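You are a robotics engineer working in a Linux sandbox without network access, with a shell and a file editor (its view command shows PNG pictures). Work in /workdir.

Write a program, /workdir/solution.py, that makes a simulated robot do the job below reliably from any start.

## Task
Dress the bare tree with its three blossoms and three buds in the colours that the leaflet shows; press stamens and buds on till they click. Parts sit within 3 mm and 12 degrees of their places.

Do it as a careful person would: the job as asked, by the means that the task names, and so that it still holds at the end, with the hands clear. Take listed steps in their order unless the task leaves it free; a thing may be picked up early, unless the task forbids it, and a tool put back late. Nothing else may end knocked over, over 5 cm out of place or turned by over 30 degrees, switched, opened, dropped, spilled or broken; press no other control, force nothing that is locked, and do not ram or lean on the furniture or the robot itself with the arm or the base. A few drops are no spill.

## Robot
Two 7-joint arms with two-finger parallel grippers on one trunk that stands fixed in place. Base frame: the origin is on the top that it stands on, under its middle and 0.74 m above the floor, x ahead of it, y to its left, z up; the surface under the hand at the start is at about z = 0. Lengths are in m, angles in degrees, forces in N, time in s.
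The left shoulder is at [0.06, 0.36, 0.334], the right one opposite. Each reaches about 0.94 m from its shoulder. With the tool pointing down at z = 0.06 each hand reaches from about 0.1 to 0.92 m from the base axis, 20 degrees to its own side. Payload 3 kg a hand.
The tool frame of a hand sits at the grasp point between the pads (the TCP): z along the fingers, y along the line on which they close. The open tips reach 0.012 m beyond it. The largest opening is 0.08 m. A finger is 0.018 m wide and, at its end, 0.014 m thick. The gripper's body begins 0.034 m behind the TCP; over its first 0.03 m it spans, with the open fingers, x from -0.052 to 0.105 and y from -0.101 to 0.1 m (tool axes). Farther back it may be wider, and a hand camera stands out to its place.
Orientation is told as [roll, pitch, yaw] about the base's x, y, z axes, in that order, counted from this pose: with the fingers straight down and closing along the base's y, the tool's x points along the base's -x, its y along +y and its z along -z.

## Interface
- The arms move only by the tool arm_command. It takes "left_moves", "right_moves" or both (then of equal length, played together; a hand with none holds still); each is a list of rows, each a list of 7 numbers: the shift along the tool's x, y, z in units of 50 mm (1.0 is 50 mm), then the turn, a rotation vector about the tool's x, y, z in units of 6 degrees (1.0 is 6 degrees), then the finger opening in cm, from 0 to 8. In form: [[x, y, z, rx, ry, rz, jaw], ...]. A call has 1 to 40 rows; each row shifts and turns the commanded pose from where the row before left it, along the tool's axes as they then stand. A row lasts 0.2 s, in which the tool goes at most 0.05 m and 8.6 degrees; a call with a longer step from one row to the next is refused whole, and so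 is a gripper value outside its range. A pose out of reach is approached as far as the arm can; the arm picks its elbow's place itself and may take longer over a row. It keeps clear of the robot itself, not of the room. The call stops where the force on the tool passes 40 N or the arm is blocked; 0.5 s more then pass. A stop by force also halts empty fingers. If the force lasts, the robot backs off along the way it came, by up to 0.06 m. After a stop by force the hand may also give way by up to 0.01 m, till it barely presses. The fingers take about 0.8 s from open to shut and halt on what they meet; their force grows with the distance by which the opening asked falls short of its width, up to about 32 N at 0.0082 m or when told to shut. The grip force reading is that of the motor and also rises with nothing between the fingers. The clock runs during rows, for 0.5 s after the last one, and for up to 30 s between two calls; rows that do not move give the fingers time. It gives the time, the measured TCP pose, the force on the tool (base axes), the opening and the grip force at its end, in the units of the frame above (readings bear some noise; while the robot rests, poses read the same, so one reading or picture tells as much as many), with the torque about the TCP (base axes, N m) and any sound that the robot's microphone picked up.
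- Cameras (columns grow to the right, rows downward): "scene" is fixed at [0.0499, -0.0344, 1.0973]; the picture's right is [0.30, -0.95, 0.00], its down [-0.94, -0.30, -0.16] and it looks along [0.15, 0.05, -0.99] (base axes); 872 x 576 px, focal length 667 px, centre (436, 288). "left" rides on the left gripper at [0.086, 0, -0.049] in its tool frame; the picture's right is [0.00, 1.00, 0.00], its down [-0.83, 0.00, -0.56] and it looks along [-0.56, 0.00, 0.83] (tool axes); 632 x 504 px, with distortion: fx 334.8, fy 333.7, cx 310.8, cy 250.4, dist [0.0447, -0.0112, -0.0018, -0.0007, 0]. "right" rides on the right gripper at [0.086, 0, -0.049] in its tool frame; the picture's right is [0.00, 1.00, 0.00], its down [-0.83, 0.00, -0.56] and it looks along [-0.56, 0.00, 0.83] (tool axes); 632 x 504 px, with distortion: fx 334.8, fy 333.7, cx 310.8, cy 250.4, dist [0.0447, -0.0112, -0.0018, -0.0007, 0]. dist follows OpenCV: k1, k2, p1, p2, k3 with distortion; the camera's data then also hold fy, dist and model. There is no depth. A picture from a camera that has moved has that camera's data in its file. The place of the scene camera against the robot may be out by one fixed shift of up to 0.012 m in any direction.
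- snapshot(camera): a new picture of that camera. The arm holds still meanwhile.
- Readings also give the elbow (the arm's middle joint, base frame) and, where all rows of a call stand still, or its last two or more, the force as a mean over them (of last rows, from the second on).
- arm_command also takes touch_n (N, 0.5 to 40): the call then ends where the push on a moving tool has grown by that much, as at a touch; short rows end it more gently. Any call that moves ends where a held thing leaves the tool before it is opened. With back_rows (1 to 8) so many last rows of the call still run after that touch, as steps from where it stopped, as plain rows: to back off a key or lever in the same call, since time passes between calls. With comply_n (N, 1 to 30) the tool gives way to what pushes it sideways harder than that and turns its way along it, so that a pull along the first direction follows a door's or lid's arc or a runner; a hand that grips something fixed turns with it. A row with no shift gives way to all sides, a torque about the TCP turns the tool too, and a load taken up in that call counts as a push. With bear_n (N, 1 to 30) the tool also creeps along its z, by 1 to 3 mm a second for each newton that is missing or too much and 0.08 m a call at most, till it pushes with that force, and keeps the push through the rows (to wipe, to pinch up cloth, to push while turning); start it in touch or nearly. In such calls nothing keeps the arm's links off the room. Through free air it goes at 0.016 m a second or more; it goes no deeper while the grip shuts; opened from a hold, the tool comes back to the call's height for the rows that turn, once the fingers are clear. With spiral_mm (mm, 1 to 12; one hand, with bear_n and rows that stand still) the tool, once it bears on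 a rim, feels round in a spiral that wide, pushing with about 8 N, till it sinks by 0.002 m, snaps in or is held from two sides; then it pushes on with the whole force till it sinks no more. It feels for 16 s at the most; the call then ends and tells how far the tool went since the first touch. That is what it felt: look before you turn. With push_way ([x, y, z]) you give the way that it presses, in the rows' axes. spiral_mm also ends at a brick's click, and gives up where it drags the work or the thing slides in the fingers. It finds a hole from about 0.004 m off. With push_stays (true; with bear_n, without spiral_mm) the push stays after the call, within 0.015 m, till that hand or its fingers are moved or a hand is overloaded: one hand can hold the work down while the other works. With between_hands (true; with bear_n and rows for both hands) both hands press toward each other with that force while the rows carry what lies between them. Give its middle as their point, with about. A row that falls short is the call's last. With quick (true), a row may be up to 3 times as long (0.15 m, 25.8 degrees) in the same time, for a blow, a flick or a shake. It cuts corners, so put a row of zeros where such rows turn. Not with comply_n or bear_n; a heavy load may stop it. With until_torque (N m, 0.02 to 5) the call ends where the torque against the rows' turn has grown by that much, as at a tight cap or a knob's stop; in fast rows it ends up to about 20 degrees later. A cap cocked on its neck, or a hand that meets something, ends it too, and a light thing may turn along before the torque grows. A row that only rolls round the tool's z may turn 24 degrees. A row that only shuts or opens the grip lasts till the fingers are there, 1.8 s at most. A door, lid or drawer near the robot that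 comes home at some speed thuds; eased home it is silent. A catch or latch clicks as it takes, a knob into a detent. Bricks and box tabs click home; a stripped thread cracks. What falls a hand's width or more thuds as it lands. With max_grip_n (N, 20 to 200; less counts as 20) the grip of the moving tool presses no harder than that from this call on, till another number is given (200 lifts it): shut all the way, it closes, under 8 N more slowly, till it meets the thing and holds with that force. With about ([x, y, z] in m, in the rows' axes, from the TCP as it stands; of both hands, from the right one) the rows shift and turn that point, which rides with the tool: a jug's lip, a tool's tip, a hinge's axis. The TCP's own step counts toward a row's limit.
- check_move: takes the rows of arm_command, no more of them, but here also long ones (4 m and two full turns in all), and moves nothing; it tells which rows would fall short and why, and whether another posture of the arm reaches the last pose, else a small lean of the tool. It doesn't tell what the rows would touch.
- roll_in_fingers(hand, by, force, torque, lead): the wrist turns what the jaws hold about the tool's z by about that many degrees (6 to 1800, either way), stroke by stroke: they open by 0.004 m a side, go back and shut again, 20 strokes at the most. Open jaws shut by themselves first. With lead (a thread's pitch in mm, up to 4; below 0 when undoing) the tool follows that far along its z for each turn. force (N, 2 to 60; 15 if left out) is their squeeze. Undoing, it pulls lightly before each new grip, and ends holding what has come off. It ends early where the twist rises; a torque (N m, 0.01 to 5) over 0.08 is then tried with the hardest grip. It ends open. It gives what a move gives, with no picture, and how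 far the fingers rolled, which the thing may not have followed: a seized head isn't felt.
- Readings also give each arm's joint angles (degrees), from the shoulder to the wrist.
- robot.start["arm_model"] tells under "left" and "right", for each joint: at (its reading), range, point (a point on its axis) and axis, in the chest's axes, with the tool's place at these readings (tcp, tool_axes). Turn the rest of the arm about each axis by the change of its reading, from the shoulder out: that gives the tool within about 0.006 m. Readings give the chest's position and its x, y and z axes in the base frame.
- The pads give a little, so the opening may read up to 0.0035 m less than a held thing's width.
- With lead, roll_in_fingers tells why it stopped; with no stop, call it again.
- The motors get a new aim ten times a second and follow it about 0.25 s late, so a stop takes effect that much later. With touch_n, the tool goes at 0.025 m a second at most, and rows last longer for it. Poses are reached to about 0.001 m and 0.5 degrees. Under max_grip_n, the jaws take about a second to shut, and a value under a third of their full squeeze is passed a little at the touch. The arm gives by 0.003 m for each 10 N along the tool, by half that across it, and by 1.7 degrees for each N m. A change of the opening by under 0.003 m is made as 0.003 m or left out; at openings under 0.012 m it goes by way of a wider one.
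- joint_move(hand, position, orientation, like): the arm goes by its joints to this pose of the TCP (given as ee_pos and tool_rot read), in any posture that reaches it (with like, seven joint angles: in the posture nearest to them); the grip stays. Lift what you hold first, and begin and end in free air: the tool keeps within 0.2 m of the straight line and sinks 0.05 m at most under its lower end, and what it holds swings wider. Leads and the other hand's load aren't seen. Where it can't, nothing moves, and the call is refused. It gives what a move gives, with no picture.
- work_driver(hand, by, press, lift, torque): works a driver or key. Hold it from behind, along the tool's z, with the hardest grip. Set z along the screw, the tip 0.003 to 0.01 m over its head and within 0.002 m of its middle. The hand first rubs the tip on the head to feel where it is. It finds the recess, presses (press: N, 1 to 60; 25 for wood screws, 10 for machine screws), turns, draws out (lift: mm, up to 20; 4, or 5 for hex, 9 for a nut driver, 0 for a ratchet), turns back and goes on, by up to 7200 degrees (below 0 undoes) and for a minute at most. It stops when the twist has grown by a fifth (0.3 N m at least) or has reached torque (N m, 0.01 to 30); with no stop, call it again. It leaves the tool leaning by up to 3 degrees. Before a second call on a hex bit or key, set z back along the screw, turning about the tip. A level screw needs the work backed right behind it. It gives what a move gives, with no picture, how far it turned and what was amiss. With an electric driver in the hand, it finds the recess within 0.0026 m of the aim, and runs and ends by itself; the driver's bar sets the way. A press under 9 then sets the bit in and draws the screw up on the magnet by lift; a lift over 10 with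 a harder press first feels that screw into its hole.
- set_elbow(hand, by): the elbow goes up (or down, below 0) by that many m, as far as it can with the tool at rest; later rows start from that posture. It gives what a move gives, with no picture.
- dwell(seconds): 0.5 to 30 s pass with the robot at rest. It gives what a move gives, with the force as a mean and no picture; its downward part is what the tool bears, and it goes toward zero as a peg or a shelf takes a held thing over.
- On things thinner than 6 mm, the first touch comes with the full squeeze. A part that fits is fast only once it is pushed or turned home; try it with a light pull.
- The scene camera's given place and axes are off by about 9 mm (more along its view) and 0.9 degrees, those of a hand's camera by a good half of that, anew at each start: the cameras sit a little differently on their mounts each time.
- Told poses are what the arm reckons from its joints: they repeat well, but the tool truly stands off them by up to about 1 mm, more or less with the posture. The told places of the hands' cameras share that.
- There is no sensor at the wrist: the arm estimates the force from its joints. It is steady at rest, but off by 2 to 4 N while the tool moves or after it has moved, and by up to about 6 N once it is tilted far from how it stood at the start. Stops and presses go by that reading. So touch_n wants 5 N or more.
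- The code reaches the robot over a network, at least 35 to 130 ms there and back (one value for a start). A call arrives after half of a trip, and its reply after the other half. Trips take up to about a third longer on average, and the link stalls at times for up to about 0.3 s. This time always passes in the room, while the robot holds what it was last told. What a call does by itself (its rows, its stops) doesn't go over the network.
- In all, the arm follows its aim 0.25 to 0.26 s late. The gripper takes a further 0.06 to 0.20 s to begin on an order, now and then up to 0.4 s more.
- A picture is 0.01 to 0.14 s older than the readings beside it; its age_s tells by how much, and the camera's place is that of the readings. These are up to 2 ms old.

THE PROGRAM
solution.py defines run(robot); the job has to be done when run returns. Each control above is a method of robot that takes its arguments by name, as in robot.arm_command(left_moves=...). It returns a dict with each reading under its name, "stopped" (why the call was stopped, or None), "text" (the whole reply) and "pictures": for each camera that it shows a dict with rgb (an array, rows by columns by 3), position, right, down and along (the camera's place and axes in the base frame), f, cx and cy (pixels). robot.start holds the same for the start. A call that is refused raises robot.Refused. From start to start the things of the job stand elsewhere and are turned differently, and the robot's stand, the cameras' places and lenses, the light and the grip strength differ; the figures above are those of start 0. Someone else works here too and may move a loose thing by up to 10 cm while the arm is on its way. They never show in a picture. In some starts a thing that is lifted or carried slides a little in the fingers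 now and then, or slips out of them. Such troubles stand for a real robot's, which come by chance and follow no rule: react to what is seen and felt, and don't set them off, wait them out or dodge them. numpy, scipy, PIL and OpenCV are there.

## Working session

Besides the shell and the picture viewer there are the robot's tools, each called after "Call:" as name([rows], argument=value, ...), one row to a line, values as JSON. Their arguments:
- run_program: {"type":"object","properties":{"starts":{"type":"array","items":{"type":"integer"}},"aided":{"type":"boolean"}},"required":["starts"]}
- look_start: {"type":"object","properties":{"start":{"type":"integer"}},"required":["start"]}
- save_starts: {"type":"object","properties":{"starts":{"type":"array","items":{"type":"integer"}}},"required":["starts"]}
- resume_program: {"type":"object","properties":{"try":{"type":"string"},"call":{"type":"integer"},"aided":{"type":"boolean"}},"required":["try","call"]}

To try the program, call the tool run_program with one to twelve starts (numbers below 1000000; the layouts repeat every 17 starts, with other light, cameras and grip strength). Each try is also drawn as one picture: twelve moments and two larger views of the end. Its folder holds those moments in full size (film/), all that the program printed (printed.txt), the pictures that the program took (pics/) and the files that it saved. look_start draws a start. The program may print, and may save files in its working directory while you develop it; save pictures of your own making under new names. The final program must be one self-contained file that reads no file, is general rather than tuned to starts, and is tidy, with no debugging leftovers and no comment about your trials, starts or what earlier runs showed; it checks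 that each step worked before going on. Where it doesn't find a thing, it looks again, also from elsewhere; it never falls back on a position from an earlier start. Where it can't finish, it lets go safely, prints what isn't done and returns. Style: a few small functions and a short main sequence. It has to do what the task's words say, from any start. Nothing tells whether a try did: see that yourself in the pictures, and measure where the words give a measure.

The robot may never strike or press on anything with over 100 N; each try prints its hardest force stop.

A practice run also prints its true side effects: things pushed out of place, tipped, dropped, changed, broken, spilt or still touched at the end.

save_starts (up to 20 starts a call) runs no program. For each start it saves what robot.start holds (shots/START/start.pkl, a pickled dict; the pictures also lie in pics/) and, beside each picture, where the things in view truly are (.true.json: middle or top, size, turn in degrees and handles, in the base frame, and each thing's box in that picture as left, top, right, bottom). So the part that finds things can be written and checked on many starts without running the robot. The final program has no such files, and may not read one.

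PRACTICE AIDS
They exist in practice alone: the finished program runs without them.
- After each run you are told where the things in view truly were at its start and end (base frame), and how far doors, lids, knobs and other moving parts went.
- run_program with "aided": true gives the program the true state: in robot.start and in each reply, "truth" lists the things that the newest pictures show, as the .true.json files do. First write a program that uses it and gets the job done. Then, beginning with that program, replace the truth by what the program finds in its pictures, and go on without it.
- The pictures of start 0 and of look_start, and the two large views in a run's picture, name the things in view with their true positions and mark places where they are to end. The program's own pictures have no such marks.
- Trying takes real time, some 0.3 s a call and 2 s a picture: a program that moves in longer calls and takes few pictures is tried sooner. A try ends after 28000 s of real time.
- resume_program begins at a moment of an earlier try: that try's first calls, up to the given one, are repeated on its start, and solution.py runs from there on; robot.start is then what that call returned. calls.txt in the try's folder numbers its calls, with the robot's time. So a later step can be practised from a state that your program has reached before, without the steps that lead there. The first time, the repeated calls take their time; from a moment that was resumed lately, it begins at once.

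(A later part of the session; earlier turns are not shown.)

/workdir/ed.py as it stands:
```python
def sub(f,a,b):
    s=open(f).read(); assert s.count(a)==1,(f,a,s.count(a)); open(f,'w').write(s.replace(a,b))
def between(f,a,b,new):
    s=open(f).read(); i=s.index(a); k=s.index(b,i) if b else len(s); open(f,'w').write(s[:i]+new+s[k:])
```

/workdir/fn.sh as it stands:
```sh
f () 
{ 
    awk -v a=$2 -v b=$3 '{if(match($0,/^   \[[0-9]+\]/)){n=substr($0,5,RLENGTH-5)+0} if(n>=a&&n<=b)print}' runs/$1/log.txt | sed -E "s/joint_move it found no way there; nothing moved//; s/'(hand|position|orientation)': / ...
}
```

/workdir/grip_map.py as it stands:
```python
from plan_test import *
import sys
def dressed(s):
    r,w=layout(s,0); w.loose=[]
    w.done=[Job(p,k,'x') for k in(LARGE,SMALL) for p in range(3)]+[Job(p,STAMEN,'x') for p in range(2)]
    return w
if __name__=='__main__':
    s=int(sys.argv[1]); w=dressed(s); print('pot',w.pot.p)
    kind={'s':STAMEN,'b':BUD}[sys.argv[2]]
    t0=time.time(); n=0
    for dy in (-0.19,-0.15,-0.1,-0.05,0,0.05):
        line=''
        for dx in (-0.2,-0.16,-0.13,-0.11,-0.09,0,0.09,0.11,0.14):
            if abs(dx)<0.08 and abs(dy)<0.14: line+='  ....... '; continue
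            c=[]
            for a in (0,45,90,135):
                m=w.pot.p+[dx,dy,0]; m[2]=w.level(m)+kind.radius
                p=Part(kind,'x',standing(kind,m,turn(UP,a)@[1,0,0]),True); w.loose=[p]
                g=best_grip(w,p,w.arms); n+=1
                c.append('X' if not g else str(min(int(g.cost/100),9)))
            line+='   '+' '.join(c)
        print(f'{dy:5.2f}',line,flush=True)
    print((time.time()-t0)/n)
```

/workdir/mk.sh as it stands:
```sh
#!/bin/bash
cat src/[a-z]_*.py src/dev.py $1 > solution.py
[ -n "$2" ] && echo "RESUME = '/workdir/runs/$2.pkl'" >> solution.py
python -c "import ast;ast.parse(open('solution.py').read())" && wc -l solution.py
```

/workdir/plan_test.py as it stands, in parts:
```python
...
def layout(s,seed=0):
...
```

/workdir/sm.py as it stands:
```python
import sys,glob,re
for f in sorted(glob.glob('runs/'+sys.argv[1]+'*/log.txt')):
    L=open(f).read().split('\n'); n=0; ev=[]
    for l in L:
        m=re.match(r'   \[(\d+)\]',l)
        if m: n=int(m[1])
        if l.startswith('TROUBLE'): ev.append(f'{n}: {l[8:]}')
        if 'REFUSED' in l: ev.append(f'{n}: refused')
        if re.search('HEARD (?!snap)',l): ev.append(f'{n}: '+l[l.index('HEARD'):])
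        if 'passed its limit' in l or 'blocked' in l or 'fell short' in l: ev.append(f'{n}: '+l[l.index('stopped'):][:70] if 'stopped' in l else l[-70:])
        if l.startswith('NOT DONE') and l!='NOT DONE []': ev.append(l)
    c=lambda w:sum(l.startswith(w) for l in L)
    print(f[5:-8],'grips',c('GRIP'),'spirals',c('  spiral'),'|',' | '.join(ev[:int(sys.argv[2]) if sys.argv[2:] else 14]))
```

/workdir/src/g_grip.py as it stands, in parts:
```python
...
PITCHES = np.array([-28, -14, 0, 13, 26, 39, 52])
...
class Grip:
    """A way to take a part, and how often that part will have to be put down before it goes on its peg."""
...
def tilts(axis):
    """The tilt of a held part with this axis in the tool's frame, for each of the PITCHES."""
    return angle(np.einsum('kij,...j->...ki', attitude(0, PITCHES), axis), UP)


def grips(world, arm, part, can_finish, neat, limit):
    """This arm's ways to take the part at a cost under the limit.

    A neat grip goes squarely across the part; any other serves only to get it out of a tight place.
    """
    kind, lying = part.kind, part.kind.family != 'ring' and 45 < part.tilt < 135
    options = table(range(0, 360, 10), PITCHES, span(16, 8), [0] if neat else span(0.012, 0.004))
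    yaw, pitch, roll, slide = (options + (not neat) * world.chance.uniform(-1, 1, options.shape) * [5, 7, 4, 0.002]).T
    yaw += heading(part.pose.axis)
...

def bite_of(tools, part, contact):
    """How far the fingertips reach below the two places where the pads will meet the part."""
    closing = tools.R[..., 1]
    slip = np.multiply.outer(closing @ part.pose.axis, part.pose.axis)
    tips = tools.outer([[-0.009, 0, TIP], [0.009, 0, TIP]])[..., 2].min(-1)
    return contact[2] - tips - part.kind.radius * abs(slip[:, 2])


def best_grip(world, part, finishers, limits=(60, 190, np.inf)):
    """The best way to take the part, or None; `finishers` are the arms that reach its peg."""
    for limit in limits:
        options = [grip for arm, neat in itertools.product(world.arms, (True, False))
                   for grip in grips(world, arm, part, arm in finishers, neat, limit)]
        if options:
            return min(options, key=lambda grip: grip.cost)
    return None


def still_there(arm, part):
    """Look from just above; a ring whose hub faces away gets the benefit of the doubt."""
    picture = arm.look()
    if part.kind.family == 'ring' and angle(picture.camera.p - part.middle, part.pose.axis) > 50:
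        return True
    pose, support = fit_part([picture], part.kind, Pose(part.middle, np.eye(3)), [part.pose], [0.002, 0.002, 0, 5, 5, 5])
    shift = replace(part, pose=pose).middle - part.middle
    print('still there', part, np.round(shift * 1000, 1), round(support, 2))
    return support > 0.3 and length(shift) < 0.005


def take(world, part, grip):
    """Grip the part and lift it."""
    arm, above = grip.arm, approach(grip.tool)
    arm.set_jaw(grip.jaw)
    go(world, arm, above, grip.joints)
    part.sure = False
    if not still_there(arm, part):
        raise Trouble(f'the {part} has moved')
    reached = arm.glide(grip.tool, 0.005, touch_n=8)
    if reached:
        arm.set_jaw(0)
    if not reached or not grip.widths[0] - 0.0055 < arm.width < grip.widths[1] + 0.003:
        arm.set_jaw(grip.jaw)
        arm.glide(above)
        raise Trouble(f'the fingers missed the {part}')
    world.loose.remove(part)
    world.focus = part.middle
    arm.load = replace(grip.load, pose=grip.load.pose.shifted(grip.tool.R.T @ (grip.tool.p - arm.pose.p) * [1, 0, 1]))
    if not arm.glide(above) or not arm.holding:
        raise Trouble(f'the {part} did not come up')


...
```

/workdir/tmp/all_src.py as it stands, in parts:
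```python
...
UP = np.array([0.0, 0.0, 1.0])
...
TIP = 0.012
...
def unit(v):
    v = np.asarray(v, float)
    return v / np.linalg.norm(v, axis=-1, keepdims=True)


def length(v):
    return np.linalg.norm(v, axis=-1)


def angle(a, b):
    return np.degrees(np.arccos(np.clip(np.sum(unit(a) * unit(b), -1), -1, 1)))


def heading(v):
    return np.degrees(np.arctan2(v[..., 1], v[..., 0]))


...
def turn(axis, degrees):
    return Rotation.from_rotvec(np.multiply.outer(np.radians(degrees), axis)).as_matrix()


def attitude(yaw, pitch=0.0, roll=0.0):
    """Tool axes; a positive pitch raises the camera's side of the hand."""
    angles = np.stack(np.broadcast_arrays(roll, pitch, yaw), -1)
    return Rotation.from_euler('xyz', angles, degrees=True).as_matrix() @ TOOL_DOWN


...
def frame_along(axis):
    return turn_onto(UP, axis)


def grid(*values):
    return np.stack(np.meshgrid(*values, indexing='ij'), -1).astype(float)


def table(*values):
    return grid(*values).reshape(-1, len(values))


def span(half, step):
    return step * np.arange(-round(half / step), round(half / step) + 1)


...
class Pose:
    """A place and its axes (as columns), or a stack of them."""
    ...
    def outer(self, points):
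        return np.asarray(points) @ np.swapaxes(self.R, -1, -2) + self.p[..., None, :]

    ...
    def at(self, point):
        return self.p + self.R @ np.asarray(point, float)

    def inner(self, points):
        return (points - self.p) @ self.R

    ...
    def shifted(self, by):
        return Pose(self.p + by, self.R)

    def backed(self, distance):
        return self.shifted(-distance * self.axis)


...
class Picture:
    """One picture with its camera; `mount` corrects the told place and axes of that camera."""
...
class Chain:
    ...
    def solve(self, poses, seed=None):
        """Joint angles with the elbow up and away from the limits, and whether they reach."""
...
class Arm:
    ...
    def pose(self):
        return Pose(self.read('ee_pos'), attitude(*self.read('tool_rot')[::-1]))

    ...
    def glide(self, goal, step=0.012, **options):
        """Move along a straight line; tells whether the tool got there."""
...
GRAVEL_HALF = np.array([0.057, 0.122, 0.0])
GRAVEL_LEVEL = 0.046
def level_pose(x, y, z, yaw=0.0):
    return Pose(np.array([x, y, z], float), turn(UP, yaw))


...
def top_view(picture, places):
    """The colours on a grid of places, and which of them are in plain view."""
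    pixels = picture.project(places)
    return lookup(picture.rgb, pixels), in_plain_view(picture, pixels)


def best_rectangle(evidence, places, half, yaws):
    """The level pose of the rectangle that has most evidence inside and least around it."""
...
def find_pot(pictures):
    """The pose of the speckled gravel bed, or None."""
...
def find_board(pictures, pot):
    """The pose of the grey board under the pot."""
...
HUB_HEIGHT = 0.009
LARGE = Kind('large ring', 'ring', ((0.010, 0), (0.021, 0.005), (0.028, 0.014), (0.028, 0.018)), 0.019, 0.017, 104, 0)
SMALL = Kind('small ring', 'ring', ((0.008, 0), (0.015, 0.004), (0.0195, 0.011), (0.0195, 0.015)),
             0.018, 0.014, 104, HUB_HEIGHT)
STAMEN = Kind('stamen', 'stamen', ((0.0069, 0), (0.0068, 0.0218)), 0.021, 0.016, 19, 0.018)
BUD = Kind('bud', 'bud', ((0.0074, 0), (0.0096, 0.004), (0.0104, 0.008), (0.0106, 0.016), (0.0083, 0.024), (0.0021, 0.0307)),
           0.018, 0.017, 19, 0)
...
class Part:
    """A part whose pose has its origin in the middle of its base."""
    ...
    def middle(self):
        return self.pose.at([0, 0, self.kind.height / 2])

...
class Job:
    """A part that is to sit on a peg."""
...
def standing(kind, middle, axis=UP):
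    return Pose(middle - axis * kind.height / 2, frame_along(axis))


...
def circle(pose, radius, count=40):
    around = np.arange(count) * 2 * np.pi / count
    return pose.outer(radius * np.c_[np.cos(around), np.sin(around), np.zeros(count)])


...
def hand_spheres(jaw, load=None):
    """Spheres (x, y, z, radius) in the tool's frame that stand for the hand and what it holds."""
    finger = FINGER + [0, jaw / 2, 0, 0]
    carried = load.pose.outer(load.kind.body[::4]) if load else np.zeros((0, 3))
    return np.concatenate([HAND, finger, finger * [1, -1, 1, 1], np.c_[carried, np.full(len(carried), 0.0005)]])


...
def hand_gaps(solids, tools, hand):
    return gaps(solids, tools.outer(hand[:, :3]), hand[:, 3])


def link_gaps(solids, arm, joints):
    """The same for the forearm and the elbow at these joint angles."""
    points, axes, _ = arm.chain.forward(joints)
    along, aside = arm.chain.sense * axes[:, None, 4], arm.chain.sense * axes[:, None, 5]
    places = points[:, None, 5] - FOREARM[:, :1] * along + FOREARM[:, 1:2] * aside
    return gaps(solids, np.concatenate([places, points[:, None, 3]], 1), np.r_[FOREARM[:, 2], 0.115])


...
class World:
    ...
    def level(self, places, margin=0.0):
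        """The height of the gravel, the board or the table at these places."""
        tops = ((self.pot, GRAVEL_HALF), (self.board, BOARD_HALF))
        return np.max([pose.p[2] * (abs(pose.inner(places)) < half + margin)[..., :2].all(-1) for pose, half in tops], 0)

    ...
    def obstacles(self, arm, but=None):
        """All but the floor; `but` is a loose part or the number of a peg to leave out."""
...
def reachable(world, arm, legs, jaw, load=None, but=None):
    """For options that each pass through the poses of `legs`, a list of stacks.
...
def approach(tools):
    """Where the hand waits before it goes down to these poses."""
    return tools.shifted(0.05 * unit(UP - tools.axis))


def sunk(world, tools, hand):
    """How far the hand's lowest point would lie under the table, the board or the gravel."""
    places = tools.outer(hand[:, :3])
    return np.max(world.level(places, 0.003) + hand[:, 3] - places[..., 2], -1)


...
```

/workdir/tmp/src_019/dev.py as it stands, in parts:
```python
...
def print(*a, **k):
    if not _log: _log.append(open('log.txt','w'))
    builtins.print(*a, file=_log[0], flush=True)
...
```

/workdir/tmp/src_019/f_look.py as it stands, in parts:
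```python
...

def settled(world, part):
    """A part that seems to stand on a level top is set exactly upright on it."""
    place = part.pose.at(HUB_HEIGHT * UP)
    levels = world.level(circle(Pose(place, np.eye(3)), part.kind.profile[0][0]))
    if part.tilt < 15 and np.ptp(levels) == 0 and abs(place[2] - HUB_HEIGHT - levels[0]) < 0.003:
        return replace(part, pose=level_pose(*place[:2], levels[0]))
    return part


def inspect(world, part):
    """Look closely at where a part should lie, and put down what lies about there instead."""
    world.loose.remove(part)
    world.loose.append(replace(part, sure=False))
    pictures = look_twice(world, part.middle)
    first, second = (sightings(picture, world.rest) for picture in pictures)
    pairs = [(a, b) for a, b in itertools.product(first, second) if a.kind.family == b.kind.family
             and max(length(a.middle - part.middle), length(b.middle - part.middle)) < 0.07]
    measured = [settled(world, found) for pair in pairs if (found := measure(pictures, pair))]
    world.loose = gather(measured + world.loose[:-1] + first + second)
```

```bash
cd /workdir && export OMP_NUM_THREADS=1; cat > bf.py <<'E'
from grip_map import *
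from collections import Counter
s=int(sys.argv[1]); w=dressed(s); rng=np.random.default_rng(0)
for dx,dy in ((-0.09,-0.06),(-0.1,-0.1),(-0.1,0)):
    m=w.pot.p+[dx,dy,0]; m[2]=w.level(m)+0.007
    for arm in w.arms:
        N=30000
        yaw,pitch,roll,sl=rng.uniform([0,-45,-20,-0.008],[360,65,20,0.008],(N,4)).T
        tools=Pose(m+sl[:,None]*attitude(yaw)[...,0],attitude(yaw,pitch,roll))
        lift=sunk(w,tools,np.vstack([hand_spheres(0.03),hand_spheres(0.014)]))+0.0015
        tools=tools.shifted(np.maximum(lift,0)[:,None]*UP)
        tips=tools.outer([[-0.009,0,TIP],[0.009,0,TIP]])[...,2].min(-1); bite=m[2]-tips-0.007*abs(tools.R[:,2,1])
        ok=np.flatnonzero(bite>-0.001); obs=w.obstacles(arm)
        ok=ok[hand_gaps(obs,tools[ok],hand_spheres(0.03))>0]
        t=tools[ok]; q,reached=arm.chain.solve(t)
        a1=hand_gaps(obs,approach(t),hand_spheres(0.03))>0; a2=hand_gaps(obs,t.backed(0.05),hand_spheres(0.03))>0
        rel=(abs(q[:,2])<45)&(abs(q[:,4])<105)&(abs(q[:,6]-arm.chain.middle[6])<151.5)
        L=np.array([link_gaps([o],arm,q) for o in obs]); lk=L.min(0)>0
        print(m,arm.name,'hand',len(ok),'approach',a1.sum(),'axial',a2.sum(),'ik',reached.sum(),'relaxed',(reached&rel).sum(),'link',(reached&rel&lk).sum(),'+appr',(reached&rel&lk&a1).sum(),'+axial',(reached&rel&lk&a2).sum(),
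              {tuple(np.round(obs[k].pose.p,2).tolist()):(n,round(np.median(L[k][reached&rel&~lk])*1000/obs[k].ease)) for k,n in Counter(L.argmin(0)[reached&rel&~lk]).most_common(3)})
print(arm.chain.low,arm.chain.high)
E
python bf.py 4 > tmp/b4.txt & python bf.py 7 > tmp/b7.txt; wait; cat tmp/b4.txt tmp/b7.txt
```

```text
[0.23  0.01  0.016] left hand 192 approach 155 axial 68 ik 164 relaxed 26 link 10 +appr 10 +axial 10 {(-0.02, 0.0, 0.5): (16, -26)}
[0.23  0.01  0.016] right hand 184 approach 155 axial 70 ik 167 relaxed 37 link 3 +appr 3 +axial 2 {(-0.02, 0.0, 0.5): (34, -25)}
[ 0.22  -0.03   0.016] left hand 943 approach 747 axial 508 ik 931 relaxed 439 link 177 +appr 160 +axial 126 {(-0.02, 0.0, 0.5): (262, -30)}
[ 0.22  -0.03   0.016] right hand 1100 approach 893 axial 640 ik 756 relaxed 162 link 129 +appr 116 +axial 110 {(-0.02, 0.0, 0.5): (33, -15)}
[0.22  0.07  0.016] left hand 605 approach 544 axial 390 ik 460 relaxed 22 link 14 +appr 14 +axial 14 {(-0.02, 0.0, 0.5): (8, -9)}
[0.22  0.07  0.016] right hand 588 approach 514 axial 368 ik 587 relaxed 268 link 36 +appr 36 +axial 35 {(-0.02, 0.0, 0.5): (227, -37), (0.0, 0.0, 0.07): (5, -9)}
[-164.  -99. -164.    6. -164.  -33. -209.] [164.  99. 164. 174. 164. 179. 119.]
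[ 0.18  -0.09   0.016] left hand 109 approach 75 axial 45 ik 109 relaxed 17 link 0 +appr 0 +axial 0 {(-0.02, 0.0, 0.5): (17, -47)}
[ 0.18  -0.09   0.016] right hand 141 approach 79 axial 52 ik 38 relaxed 0 link 0 +appr 0 +axial 0 {}
[ 0.17  -0.13   0.016] left hand 489 approach 406 axial 346 ik 489 relaxed 131 link 1 +appr 1 +axial 1 {(-0.02, 0.0, 0.5): (130, -36)}
[ 0.17  -0.13   0.016] right hand 709 approach 559 axial 489 ik 90 relaxed 39 link 39 +appr 22 +axial 16 {}
[ 0.17  -0.03   0.016] left hand 7 approach 2 axial 1 ik 7 relaxed 0 link 0 +appr 0 +axial 0 {}
[ 0.17  -0.03   0.016] right hand 3 approach 3 axial 0 ik 2 relaxed 1 link 0 +appr 0 +axial 0 {(-0.02, 0.0, 0.5): (1, -15)}
[-164.  -99. -164.    6. -164.  -33. -209.] [164.  99. 164. 174. 164. 179. 119.]
```

```bash
cd /workdir && cp -r src tmp/src_020 && cp main.py tmp/src_020/main.txt && python - <<'E'
from ed import *
f='src/g_grip.py'
between(f,'def grips(','def bite_of','''def attitudes(world, neat, scatter):
    """Yaw, pitch, roll and slide along the pads for the grips to try, on a grid or scattered about it."""
    pitches, slides = (PITCHES, [0]) if neat else (np.r_[-41, PITCHES, 65, 78], span(0.012, 0.004))
    options = table(range(0, 360, 10), pitches, span(16, 8), slides)
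    return (options + scatter * world.chance.uniform(-1, 1, options.shape) * [5, 7, 4, 0.002]).T


def grips(world, arm, part, can_finish, neat, limit):
    """This arm's ways to take the part, as far as they may cost less than the limit.

    A neat grip goes squarely across the part; any other serves only to get it out of a tight place.
    """
    kind, lying = part.kind, part.kind.family != 'ring' and 45 < part.tilt < 135
    yaw, pitch, roll, slide = attitudes(world, neat, not neat or limit > 300)
    yaw += heading(part.pose.axis)
    R = attitude(yaw, pitch, roll)
    skew = abs(angle(R[..., 1], part.pose.axis) - 90)
    axes = unit(part.pose.axis @ R * np.where(skew[:, None] < 55, [1, 0, 1], 1))
    lean, any_way = tilts(axes).min(-1), lying and not neat
    height = kind.height / 2 if any_way else kind.hold if part.tilt < 15 else kind.side_hold
    widths = 2 * kind.radius, np.hypot(2 * kind.profile[0][0], kind.height) if any_way else 2 * kind.radius
    jaw, contact = widths[1] + (0.014 if neat else 0.008), part.pose.at(height * UP)
    final = can_finish & neat & (part.tilt < 5) & (pitch == 0) & (roll == 0)
    regrips = np.where(final, 0, 1 + ((lean > kind.steady) | any_way))
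    cost = (100 * regrips + 60 * (not neat) + 0.3 * abs(pitch) + 2 * abs(roll) + 3000 * abs(slide) + np.minimum(skew, 90 - skew)
            + 0.5 * np.minimum(lean, 60) + 50 * length(contact - arm.chain.shoulder) + world.chance.uniform(0, 8, len(R)))
    overhang = np.where(skew < 20, 0.008, (skew > 70) * (abs(pitch) < 20) * (kind.profile[-1][0] - 0.002))
    on_pads = abs(slide) < 0.005 + lying * overhang
    chosen = np.flatnonzero(((skew < 25) | any_way) & on_pads & (cost < limit))
    tools = Pose(contact + slide[:, None] * attitude(yaw)[..., 0], R)[chosen]
    lift = sunk(world, tools, np.vstack([hand_spheres(jaw), hand_spheres(widths[0])])) + 0.0015
    tools = tools.shifted(np.maximum(lift, 0)[:, None] * UP)
    bite = bite_of(tools, part, contact)
    chosen, tools, bite = chosen[bite > 0], tools[bite > 0], bite[bite > 0]
    room, joints = reachable(world, arm, [approach(tools), tools], jaw, but=part)
    cost = cost[chosen] + 10000 * np.maximum(0.012 - room, 0) + 40000 * np.maximum(0.005 - bite, 0)
    for k in np.flatnonzero(room > 0):
        axis, tool = axes[chosen[k]], tools[k]
        held = Pose(tool.inner(contact) * [1, 0, 1] - height * axis, frame_along(axis))
        yield Grip(arm, tool, joints[k], jaw, widths, replace(part, pose=held), regrips[chosen[k]], cost[k])


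''')
between(f,'def best_grip(','def still_there','''def best_grip(world, part, finishers, limits=(60, 190, *range(300, 900, 30))):
    """The best way to take the part, or None; the search goes on till it is under a rising limit of cost.

    `finishers` are the arms that reach the part's peg.
    """
    best = None
    for limit in limits:
        for arm, neat in itertools.product(world.arms, (True, False)):
            for grip in grips(world, arm, part, arm in finishers, neat, limit):
                best = grip if not best or grip.cost < best.cost else best
        if best and best.cost < limit:
            break
    return best


''')
sub(f,'''    reached = arm.glide(grip.tool, 0.005, touch_n=8)
''','''    arm.glide(grip.tool, 0.005, touch_n=8)
    reached = length(arm.pose.p - grip.tool.p) < 0.003
''')
f='src/f_look.py'
between(f,'def settled(','def inspect','''def settled(world, part):
    """A part that seems to stand or lie on a level top is set exactly on it."""
    kind, lying = part.kind, part.kind.family != 'ring' and abs(part.tilt - 90) < 12
    place, height = (part.middle, kind.radius) if lying else (part.pose.at(HUB_HEIGHT * UP), HUB_HEIGHT)
    levels = world.level(circle(Pose(place, np.eye(3)), kind.profile[0][0]))
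    if np.ptp(levels) > 0 or abs(place[2] - height - levels[0]) > 0.003:
        return part
    if lying:
        return replace(part, pose=standing(kind, np.r_[place[:2], levels[0] + height], unit(part.pose.axis * [1, 1, 0])))
    return replace(part, pose=level_pose(*place[:2], levels[0])) if part.tilt < 15 else part


''')
E
cat > grip_map.py <<'E'
from plan_test import *
import sys
def dressed(s,bare=False):
    r,w=layout(s,0); w.loose=[]
    w.done=[] if bare else [Job(p,k,'x') for k in(LARGE,SMALL) for p in range(3)]+[Job(p,STAMEN,'x') for p in range(2)]
    return w
if __name__=='__main__':
    s=int(sys.argv[1]); w=dressed(s); print('pot',w.pot.p)
    kind={'s':STAMEN,'b':BUD}[sys.argv[2]]
    for dx,dy in eval(sys.argv[3]):
        c=[]; t0=time.time()
        for a in (0,60,120):
            m=w.pot.p+[dx,dy,0]; m[2]=w.level(m)+kind.radius
            p=Part(kind,'x',standing(kind,m,turn(UP,a)@[1,0,0]),True); w.loose=[p]
            g=best_grip(w,p,w.arms)
            c.append('X' if not g else f'{g.cost:.0f}')
        print(dx,dy,c,f'{(time.time()-t0)/3:.0f}s',flush=True)
E
export OMP_NUM_THREADS=1; (timeout 550 python grip_map.py 4 s "[(-0.096,-0.06),(-0.096,-0.1),(-0.13,-0.1),(0.1,0),(-0.1,0.05)]" > tmp/m4.txt & timeout 550 python grip_map.py 5 s "[(-0.04,-0.1),(-0.04,0.05),(0.04,0.1),(0.04,0),(0,-0.11),(0,0.05)]" > tmp/m7.txt; wait); cat tmp/m4.txt tmp/m7.txt
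```

```text
pot [0.32  0.07  0.046]
-0.096 -0.06 ['460', '505', '494'] 8s
-0.096 -0.1 ['463', '529', '475'] 8s
-0.13 -0.1 ['366', '429', '421'] 3s
0.1 0 ['276', '305', '450'] 3s
-0.1 0.05 ['301', '443', '461'] 5s
pot [ 0.32  -0.03   0.046]
-0.04 -0.1 ['432', '460', '461'] 12s
-0.04 0.05 ['X', 'X', 'X'] 48s
0.04 0.1 ['274', '233', '423'] 4s
0.04 0 ['479', 'X', 'X'] 31s
0 -0.11 ['450', '475', '480'] 14s
0 0.05 ['X', 'X', 'X'] 41s
```

```bash
cd /workdir && grep -n "def attitudes\|def best_grip\|reached = length" src/g_grip.py && grep -n "lying" src/f_look.py && pgrep -af grip_map; bash mk.sh main.py
```

```text
35:def attitudes(world, neat, scatter):
85:def best_grip(world, part, finishers, limits=(60, 190, *range(300, 900, 30))):
120:    reached = length(arm.pose.p - grip.tool.p) < 0.003
150:    kind, lying = part.kind, part.kind.family != 'ring' and abs(part.tilt - 90) < 12
151:    place, height = (part.middle, kind.radius) if lying else (part.pose.at(HUB_HEIGHT * UP), HUB_HEIGHT)
155:    if lying:
1711 solution.py
```

Call:
run_program(starts=[6,8,9,10,11], aided=true)

```text
start 6: the program crashed; ended at 20 s after 20 calls; force stops 0; side effects: none; picture: runs/021_start6/film.png
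truly, at the start (base frame, m): large petal ring middle [0.319, 0.514, 0.009], turned 125.0 degrees; small petal ring middle [0.493, 0.315, 0.017], turned -71.0 degrees; small petal ring middle [0.423, 0.462, 0.01], turned 30.0 degrees; large petal ring middle [0.166, 0.462, 0.009], turned 21.0 degrees; small petal ring middle [0.367, 0.364, 0.017], turned 137.0 degrees; stamen middle [0.494, -0.026, 0.016], turned -105.0 degrees; stamen middle [0.446, -0.055, 0.016], turned -119.0 degrees; flower bud middle [0.21, -0.299, 0.019], turned 133.0 degrees; blossom tree leaflet middle [0.63, 0.07, 0.133], turned -90.0 degrees; grey project board middle [0.35, 0.07, 0.005], turned -90.0 degrees; bare tree middle [0.322, 0.07, 0.087], turned -90.0 degrees
truly, at the end (base frame, m): large petal ring middle [0.319, 0.514, 0.009], turned 125.0 degrees; small petal ring middle [0.493, 0.315, 0.017], turned -71.0 degrees; large petal ring middle [0.096, 0.231, 0.009], turned -135.0 degrees; small petal ring middle [0.423, 0.462, 0.01], turned 30.0 degrees; large petal ring middle [0.166, 0.462, 0.009], turned 21.0 degrees; small petal ring middle [0.367, 0.364, 0.017], turned 137.0 degrees; stamen middle [0.494, -0.026, 0.016], turned -105.0 degrees; flower bud middle [0.379, -0.159, 0.019], turned 97.0 degrees; stamen middle [0.288, -0.305, 0.016], turned -137.0 degrees; stamen middle [0.446, -0.055, 0.016], turned -119.0 degrees; flower bud middle [0.21, -0.299, 0.019], turned 133.0 degrees; bare tree middle [0.322, 0.07, 0.087], turned -90.0 degrees; grey project board middle [0.35, 0.07, 0.005], turned -90.0 degrees; blossom tree leaflet middle [0.63, 0.07, 0.133], turned -90.0 degrees
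Traceback (most recent call last):
  File "solution.py", line 1699, in run
    jobs = restore(world) or set_up(world)
                             ~~~~~~^^^^^^^
  File "solution.py", line 1599, in set_up
    close = [picture for arm in world.arms[::-1] for picture in study_tree(world, arm)]
                                                                ~~~~~~~~~~^^^^^^^^^^^^
  File "solution.py", line 1088, in study_tree
    arm.mount, level = calibrate(pictures, world.pot)
                       ~~~~~~~~~^^^^^^^^^^^^^^^^^^^^^
  File "solution.py", line 487, in calibrate
    raise Trouble('the gravel is not seen well enough to calibrate a camera')
<run_path>.Trouble: the gravel is not seen well enough to calibrate a camera

start 8: the program ran to its end; ended at 756 s after 503 calls; force stops 0; side effects: none; picture: runs/021_start8/film.png
truly, at the start (base frame, m): large petal ring middle [0.241, 0.506, 0.009], turned -70.0 degrees; small petal ring middle [0.208, 0.393, 0.017], turned 83.0 degrees; large petal ring middle [0.271, 0.295, 0.018], turned 34.0 degrees; small petal ring middle [0.491, 0.088, 0.017], turned 65.0 degrees; large petal ring middle [0.366, 0.536, 0.009], turned 153.0 degrees; small petal ring middle [0.413, 0.315, 0.017], turned 140.0 degrees; stamen middle [0.252, -0.306, 0.016], turned 156.0 degrees; flower bud middle [0.516, -0.268, 0.01], turned 24.0 degrees; stamen middle [0.201, -0.143, 0.016], turned -140.0 degrees; flower bud middle [0.457, -0.308, 0.019], turned 14.0 degrees; stamen middle [0.444, -0.097, 0.016], turned -127.0 degrees; flower bud middle [0.424, -0.183, 0.019], turned 100.0 degrees; blossom tree leaflet middle [0.63, 0.07, 0.133], turned -90.0 degrees; bare tree middle [0.322, 0.07, 0.087],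 turned -90.0 degrees; grey project board middle [0.35, 0.07, 0.005], turned -90.0 degrees
truly, at the end (base frame, m): large petal ring middle [0.298, 0.162, 0.122], turned -150.0 degrees; small petal ring middle [0.298, 0.163, 0.13], turned 122.0 degrees; large petal ring middle [0.284, 0.074, 0.136], turned 55.0 degrees; small petal ring middle [0.284, 0.075, 0.144], turned -3.0 degrees; large petal ring middle [0.29, -0.014, 0.116], turned -117.0 degrees; small petal ring middle [0.29, -0.014, 0.124], turned 80.0 degrees; stamen middle [0.298, 0.162, 0.142], turned -57.0 degrees; flower bud middle [0.36, 0.036, 0.171], turned 80.0 degrees; stamen middle [0.284, 0.074, 0.156], turned -44.0 degrees; flower bud middle [0.36, -0.038, 0.151], turned 85.0 degrees; stamen middle [0.29, -0.014, 0.136], turned 87.0 degrees; flower bud middle [0.364, 0.128, 0.159], turned 6.0 degrees

start 9: the program ran to its end; ended at 815 s after 528 calls; force stops 0; side effects: none; picture: runs/021_start9/film.png
truly, at the start (base frame, m): large petal ring middle [0.48, 0.058, 0.018], turned 83.0 degrees; small petal ring middle [0.201, 0.358, 0.012], turned -8.0 degrees; large petal ring middle [0.409, 0.393, 0.009], turned -124.0 degrees; small petal ring middle [0.188, 0.278, 0.01], turned 95.0 degrees; large petal ring middle [0.302, 0.156, 0.018], turned 34.0 degrees; small petal ring middle [0.447, 0.194, 0.017], turned 80.0 degrees; stamen middle [0.466, -0.154, 0.016], turned 95.0 degrees; flower bud middle [0.325, -0.315, 0.019], turned 165.0 degrees; stamen middle [0.498, -0.014, 0.016], turned 154.0 degrees; flower bud middle [0.415, -0.384, 0.019], turned -98.0 degrees; stamen middle [0.177, -0.123, 0.007], turned 35.0 degrees; flower bud middle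 [0.251, -0.251, 0.019], turned -95.0 degrees; blossom tree leaflet middle [0.631, -0.052, 0.133], turned -91.0 degrees; bare tree middle [0.322, -0.03, 0.087], turned -90.0 degrees; grey project board middle [0.35, -0.03, 0.005], turned -90.0 degrees
truly, at the end (base frame, m): large petal ring middle [0.298, 0.063, 0.122], turned 43.0 degrees; small petal ring middle [0.298, 0.063, 0.13], turned -18.0 degrees; large petal ring middle [0.284, -0.026, 0.136], turned 156.0 degrees; small petal ring middle [0.284, -0.026, 0.144], turned 146.0 degrees; large petal ring middle [0.29, -0.114, 0.116], turned 153.0 degrees; small petal ring middle [0.29, -0.114, 0.124], turned 30.0 degrees; stamen middle [0.284, -0.026, 0.156], turned 8.0 degrees; flower bud middle [0.36, -0.064, 0.171], turned -35.0 degrees; stamen middle [0.29, -0.114, 0.136], turned 85.0 degrees; flower bud middle [0.364, 0.028, 0.159], turned 48.0 degrees; stamen middle [0.298, 0.062, 0.142], turned 74.0 degrees; flower bud middle [0.36, -0.138, 0.151], turned -84.0 degrees

start 10: the program ran to its end; ended at 900 s after 548 calls; force stops 0; side effects: none; picture: runs/021_start10/film.png
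truly, at the start (base frame, m): large petal ring middle [0.454, 0.414, 0.009], turned -47.0 degrees; small petal ring middle [0.059, 0.226, 0.008], turned -51.0 degrees; large petal ring middle [0.588, 0.287, 0.009], turned 161.0 degrees; small petal ring middle [0.462, 0.043, 0.017], turned -109.0 degrees; large petal ring middle [0.149, 0.119, 0.009], turned -175.0 degrees; small petal ring middle [0.323, 0.34, 0.017], turned 155.0 degrees; stamen middle [0.396, -0.428, 0.007], turned 118.0 degrees; flower bud middle [0.388, -0.372, 0.02], turned 44.0 degrees; stamen middle [0.177, -0.089, 0.007], turned 35.0 degrees; flower bud middle [0.145, -0.219, 0.011], turned 25.0 degrees; stamen middle [0.317, -0.43, 0.007], turned -83.0 degrees; flower bud middle [0.22, -0.152, 0.02], turned 137.0 degrees; blossom tree leaflet middle [0.624, 0.004, 0.133], turned -88.0 degrees; grey project board middle [0.35, -0.03, 0.005], turned -90.0 degrees; bare tree middle [0.322, -0.03, 0.087], turned -90.0 degrees
truly, at the end (base frame, m): large petal ring middle [0.298, 0.063, 0.122], turned -107.0 degrees; small petal ring middle [0.299, 0.063, 0.13], turned -47.0 degrees; large petal ring middle [0.284, -0.025, 0.136], turned 171.0 degrees; small petal ring middle [0.284, -0.026, 0.144], turned -79.0 degrees; large petal ring middle [0.29, -0.113, 0.116], turned -95.0 degrees; small petal ring middle [0.29, -0.114, 0.124], turned 135.0 degrees; stamen middle [0.29, -0.113, 0.136], turned 106.0 degrees; flower bud middle [0.364, 0.029, 0.159], turned 21.0 degrees; stamen middle [0.284, -0.025, 0.156], turned -8.0 degrees; flower bud middle [0.36, -0.063, 0.171], turned -144.0 degrees; stamen middle [0.298, 0.063, 0.142], turned 95.0 degrees; flower bud middle [0.36, -0.137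, 0.151], turned -98.0 degrees

start 11: the program ran to its end; ended at 809 s after 547 calls; force stops 0; side effects: none; picture: runs/021_start11/film.png
truly, at the start (base frame, m): large petal ring middle [0.143, 0.103, 0.009], turned 49.0 degrees; small petal ring middle [0.441, 0.071, 0.017], turned 160.0 degrees; large petal ring middle [0.287, 0.398, 0.009], turned -150.0 degrees; small petal ring middle [0.378, 0.34, 0.017], turned -90.0 degrees; large petal ring middle [0.036, 0.197, 0.009], turned 68.0 degrees; small petal ring middle [0.437, 0.154, 0.017], turned 158.0 degrees; stamen middle [0.271, -0.395, 0.016], turned 111.0 degrees; flower bud middle [0.416, -0.162, 0.02], turned 32.0 degrees; stamen middle [0.429, -0.116, 0.016], turned -33.0 degrees; flower bud middle [0.477, -0.304, 0.02], turned 98.0 degrees; stamen middle [0.206, -0.336, 0.016], turned 147.0 degrees; flower bud middle [0.526, -0.36, 0.01], turned -85.0 degrees; blossom tree leaflet middle [0.62, 0.003, 0.133], turned -90.0 degrees; bare tree middle [0.322, -0.03, 0.087], turned -90.0 degrees; grey project board middle [0.35, -0.03, 0.005], turned -90.0 degrees
truly, at the end (base frame, m): large petal ring middle [0.299, 0.061, 0.122], turned 90.0 degrees; small petal ring middle [0.299, 0.062, 0.13], turned 100.0 degrees; large petal ring middle [0.285, -0.026, 0.136], turned -179.0 degrees; small petal ring middle [0.284, -0.026, 0.144], turned -120.0 degrees; large petal ring middle [0.291, -0.114, 0.116], turned -6.0 degrees; small petal ring middle [0.291, -0.115, 0.124], turned 88.0 degrees; stamen middle [0.299, 0.061, 0.142], turned 57.0 degrees; flower bud middle [0.36, -0.139, 0.151], turned -84.0 degrees; stamen middle [0.29, -0.114, 0.136], turned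 -5.0 degrees; flower bud middle [0.361, -0.065, 0.171], turned -1.0 degrees; stamen middle [0.285, -0.026, 0.156], turned -8.0 degrees; flower bud middle [0.365, 0.027, 0.159], turned 155.0 degrees
```

```bash
cd /workdir && python sm.py 021; . fn.sh; f 021_start6 0 30 170; ls runs/021_start6 runs/021_start6/pics; cat mont.py
```

```text
021_start10 grips 25 spirals 4 | 519: refused
021_start11 grips 24 spirals 4 | 244: refused | 439: refused | 441: refused | 442: refused | 444: refused | 445: refused | 447: refused | 447: the left arm finds no free way | 448: refused | 450: refused | 451: refused | 453: refused | 454: refused | 456: refused
021_start6 grips 0 spirals 0 | 
021_start8 grips 23 spirals 1 | 204: the pink small ring has slipped in the fingers | 266: refused
021_start9 grips 23 spirals 2 | 
   [1] arm_c left [0.4737, 0.4755, 0.4001] [0.1, 0.0, -0.1] w=0.0801   
   [2] arm_c right [0.6543, -0.0271, 0.3999] [0.0, 0.0, 0.1] w=0.0801   
   [3] joint right [0.3994, -0.4004, 0.6199] [-0.1, 0.1, 0.0] w=0.0801 err 0.7 dq 0.6 J [-6, -32, 0, 106, 0, 105, -6]  
   [4] joint left [0.4425, 0.3398, 0.3212] [0.4, 33.9, 0.3] w=0.0801 err 0.3 dq 1.3 J [1, -6, 1, 125, 1, 95, 2]  
   [6] joint left [0.3291, 0.4212, 0.2973] [-0.1, 49.9, 4.9] w=0.0801 err 0.4 dq 0.6 J [-9, -11, 0, 138, -4, 103, -4]  
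   [8] joint left [0.4025, 0.1002, 0.3213] [-0.1, 34.0, 0.1] w=0.0801 err 0.3 dq 5.3 J [24, -1, 5, 120, 16, 91, 26]  
   [10] joint left [0.2743, 0.1026, 0.2817] [-0.4, 56.1, -25.5] w=0.0801 err 0.5 dq 11.4 J [30, 2, 12, 127, 14, 105, 13]  
   [12] joint left [0.3994, 0.4004, 0.6203] [-0.2, 0.1, 0.0] w=0.0801 err 0.8 dq 0.4 J [-6, -31, 0, 106, 0, 105, -7]  
   [13] joint right [0.4416, -0.3399, 0.3211] [-0.2, 33.9, -0.2] w=0.0801 err 0.7 dq 1.2 J [1, -6, 1, 125, 1, 95, 2]  
   [15] joint right [0.3285, -0.4215, 0.2969] [0.2, 50.2, -4.8] w=0.0801 err 0.4 dq 0.8 J [-9, -11, -1, 138, -4, 103, -4]  
   [17] joint right [0.4025, -0.0996, 0.3212] [-0.2, 34.0, -0.2] w=0.0801 err 0.5 dq 4.9 J [25, -1, 5, 120, 16, 91, 26]  
   [19] joint right [0.2738, -0.1022, 0.282] [-0.4, 55.9, 24.7] w=0.0801 err 0.9 dq 11.0 J [30, 2, 11, 127, 14, 105, 13]  
runs/021_start6:
D.pkl
calls.txt
film
film.png
log.txt
pics
printed.txt
solution.py

runs/021_start6/pics:
000_left.json
000_left.png
000_right.json
000_right.png
000_scene.json
000_scene.png
006_left.json
006_left.png
008_left.json
008_left.png
010_left.json
010_left.png
013_left.json
013_left.png
016_right.json
016_right.png
018_right.json
018_right.png
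021_right.json
021_right.png
023_right.json
023_right.png
import sys,cv2,numpy as np
def mont(files,out,cols=2,scale=1.0):
    ims=[cv2.imread(f) if isinstance(f,str) else f for f in files]
    h=max(i.shape[0] for i in ims); w=max(i.shape[1] for i in ims)
    ims=[cv2.copyMakeBorder(i,0,h-i.shape[0],0,w-i.shape[1],0) for i in ims]
    while len(ims)%cols: ims.append(ims[0]*0)
    m=np.vstack([np.hstack(ims[j:j+cols]) for j in range(0,len(ims),cols)])
    if scale!=1: m=cv2.resize(m,None,fx=scale,fy=scale,interpolation=cv2.INTER_AREA if scale<1 else cv2.INTER_CUBIC)
    cv2.imwrite(out,m)
if __name__=='__main__':
    mont(sys.argv[4:],sys.argv[1],int(sys.argv[2]),float(sys.argv[3]))
```

```bash
cd /workdir && export OMP_NUM_THREADS=1; python mont.py tmp/v.png 4 0.6 runs/021_start6/pics/0{06,08,10,13,16,18,21,23}_*.png; python - <<'E'
from lib import *
D=pickle.load(open('runs/021_start6/D.pkl','rb'))
P=[Picture(d['pic']) for d in D]
pot=find_pot(P); print(pot.p,heading(pot.R[:,0]))
b=find_board(P,pot); print(b.p,heading(b.R[:,0]))
places = grid(span(0.36, 0.002) + 0.35, span(0.55, 0.002), [GRAVEL_LEVEL])[:, :, 0]
speckled, seen = 0, 0.01
for picture in P:
    colours, shown = top_view(picture, places)
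    light = np.log(colours.sum(-1) + 20)
    grain = cv2.medianBlur(abs(light - cv2.blur(light, (5, 5))), 5)
    speckled, seen = speckled + (grain > 0.05) * shown, seen + shown
print(best_rectangle(speckled / seen, places, GRAVEL_HALF, range(-90, 90, 5))[1])
cv2.imwrite('tmp/v2.png',(255*speckled/seen).astype(np.uint8))
E
```

```text
[0.328 0.07  0.046] 0.0
[0.1607 0.3402 0.009 ] 1.7801715570137424
0.6451005779777417
```

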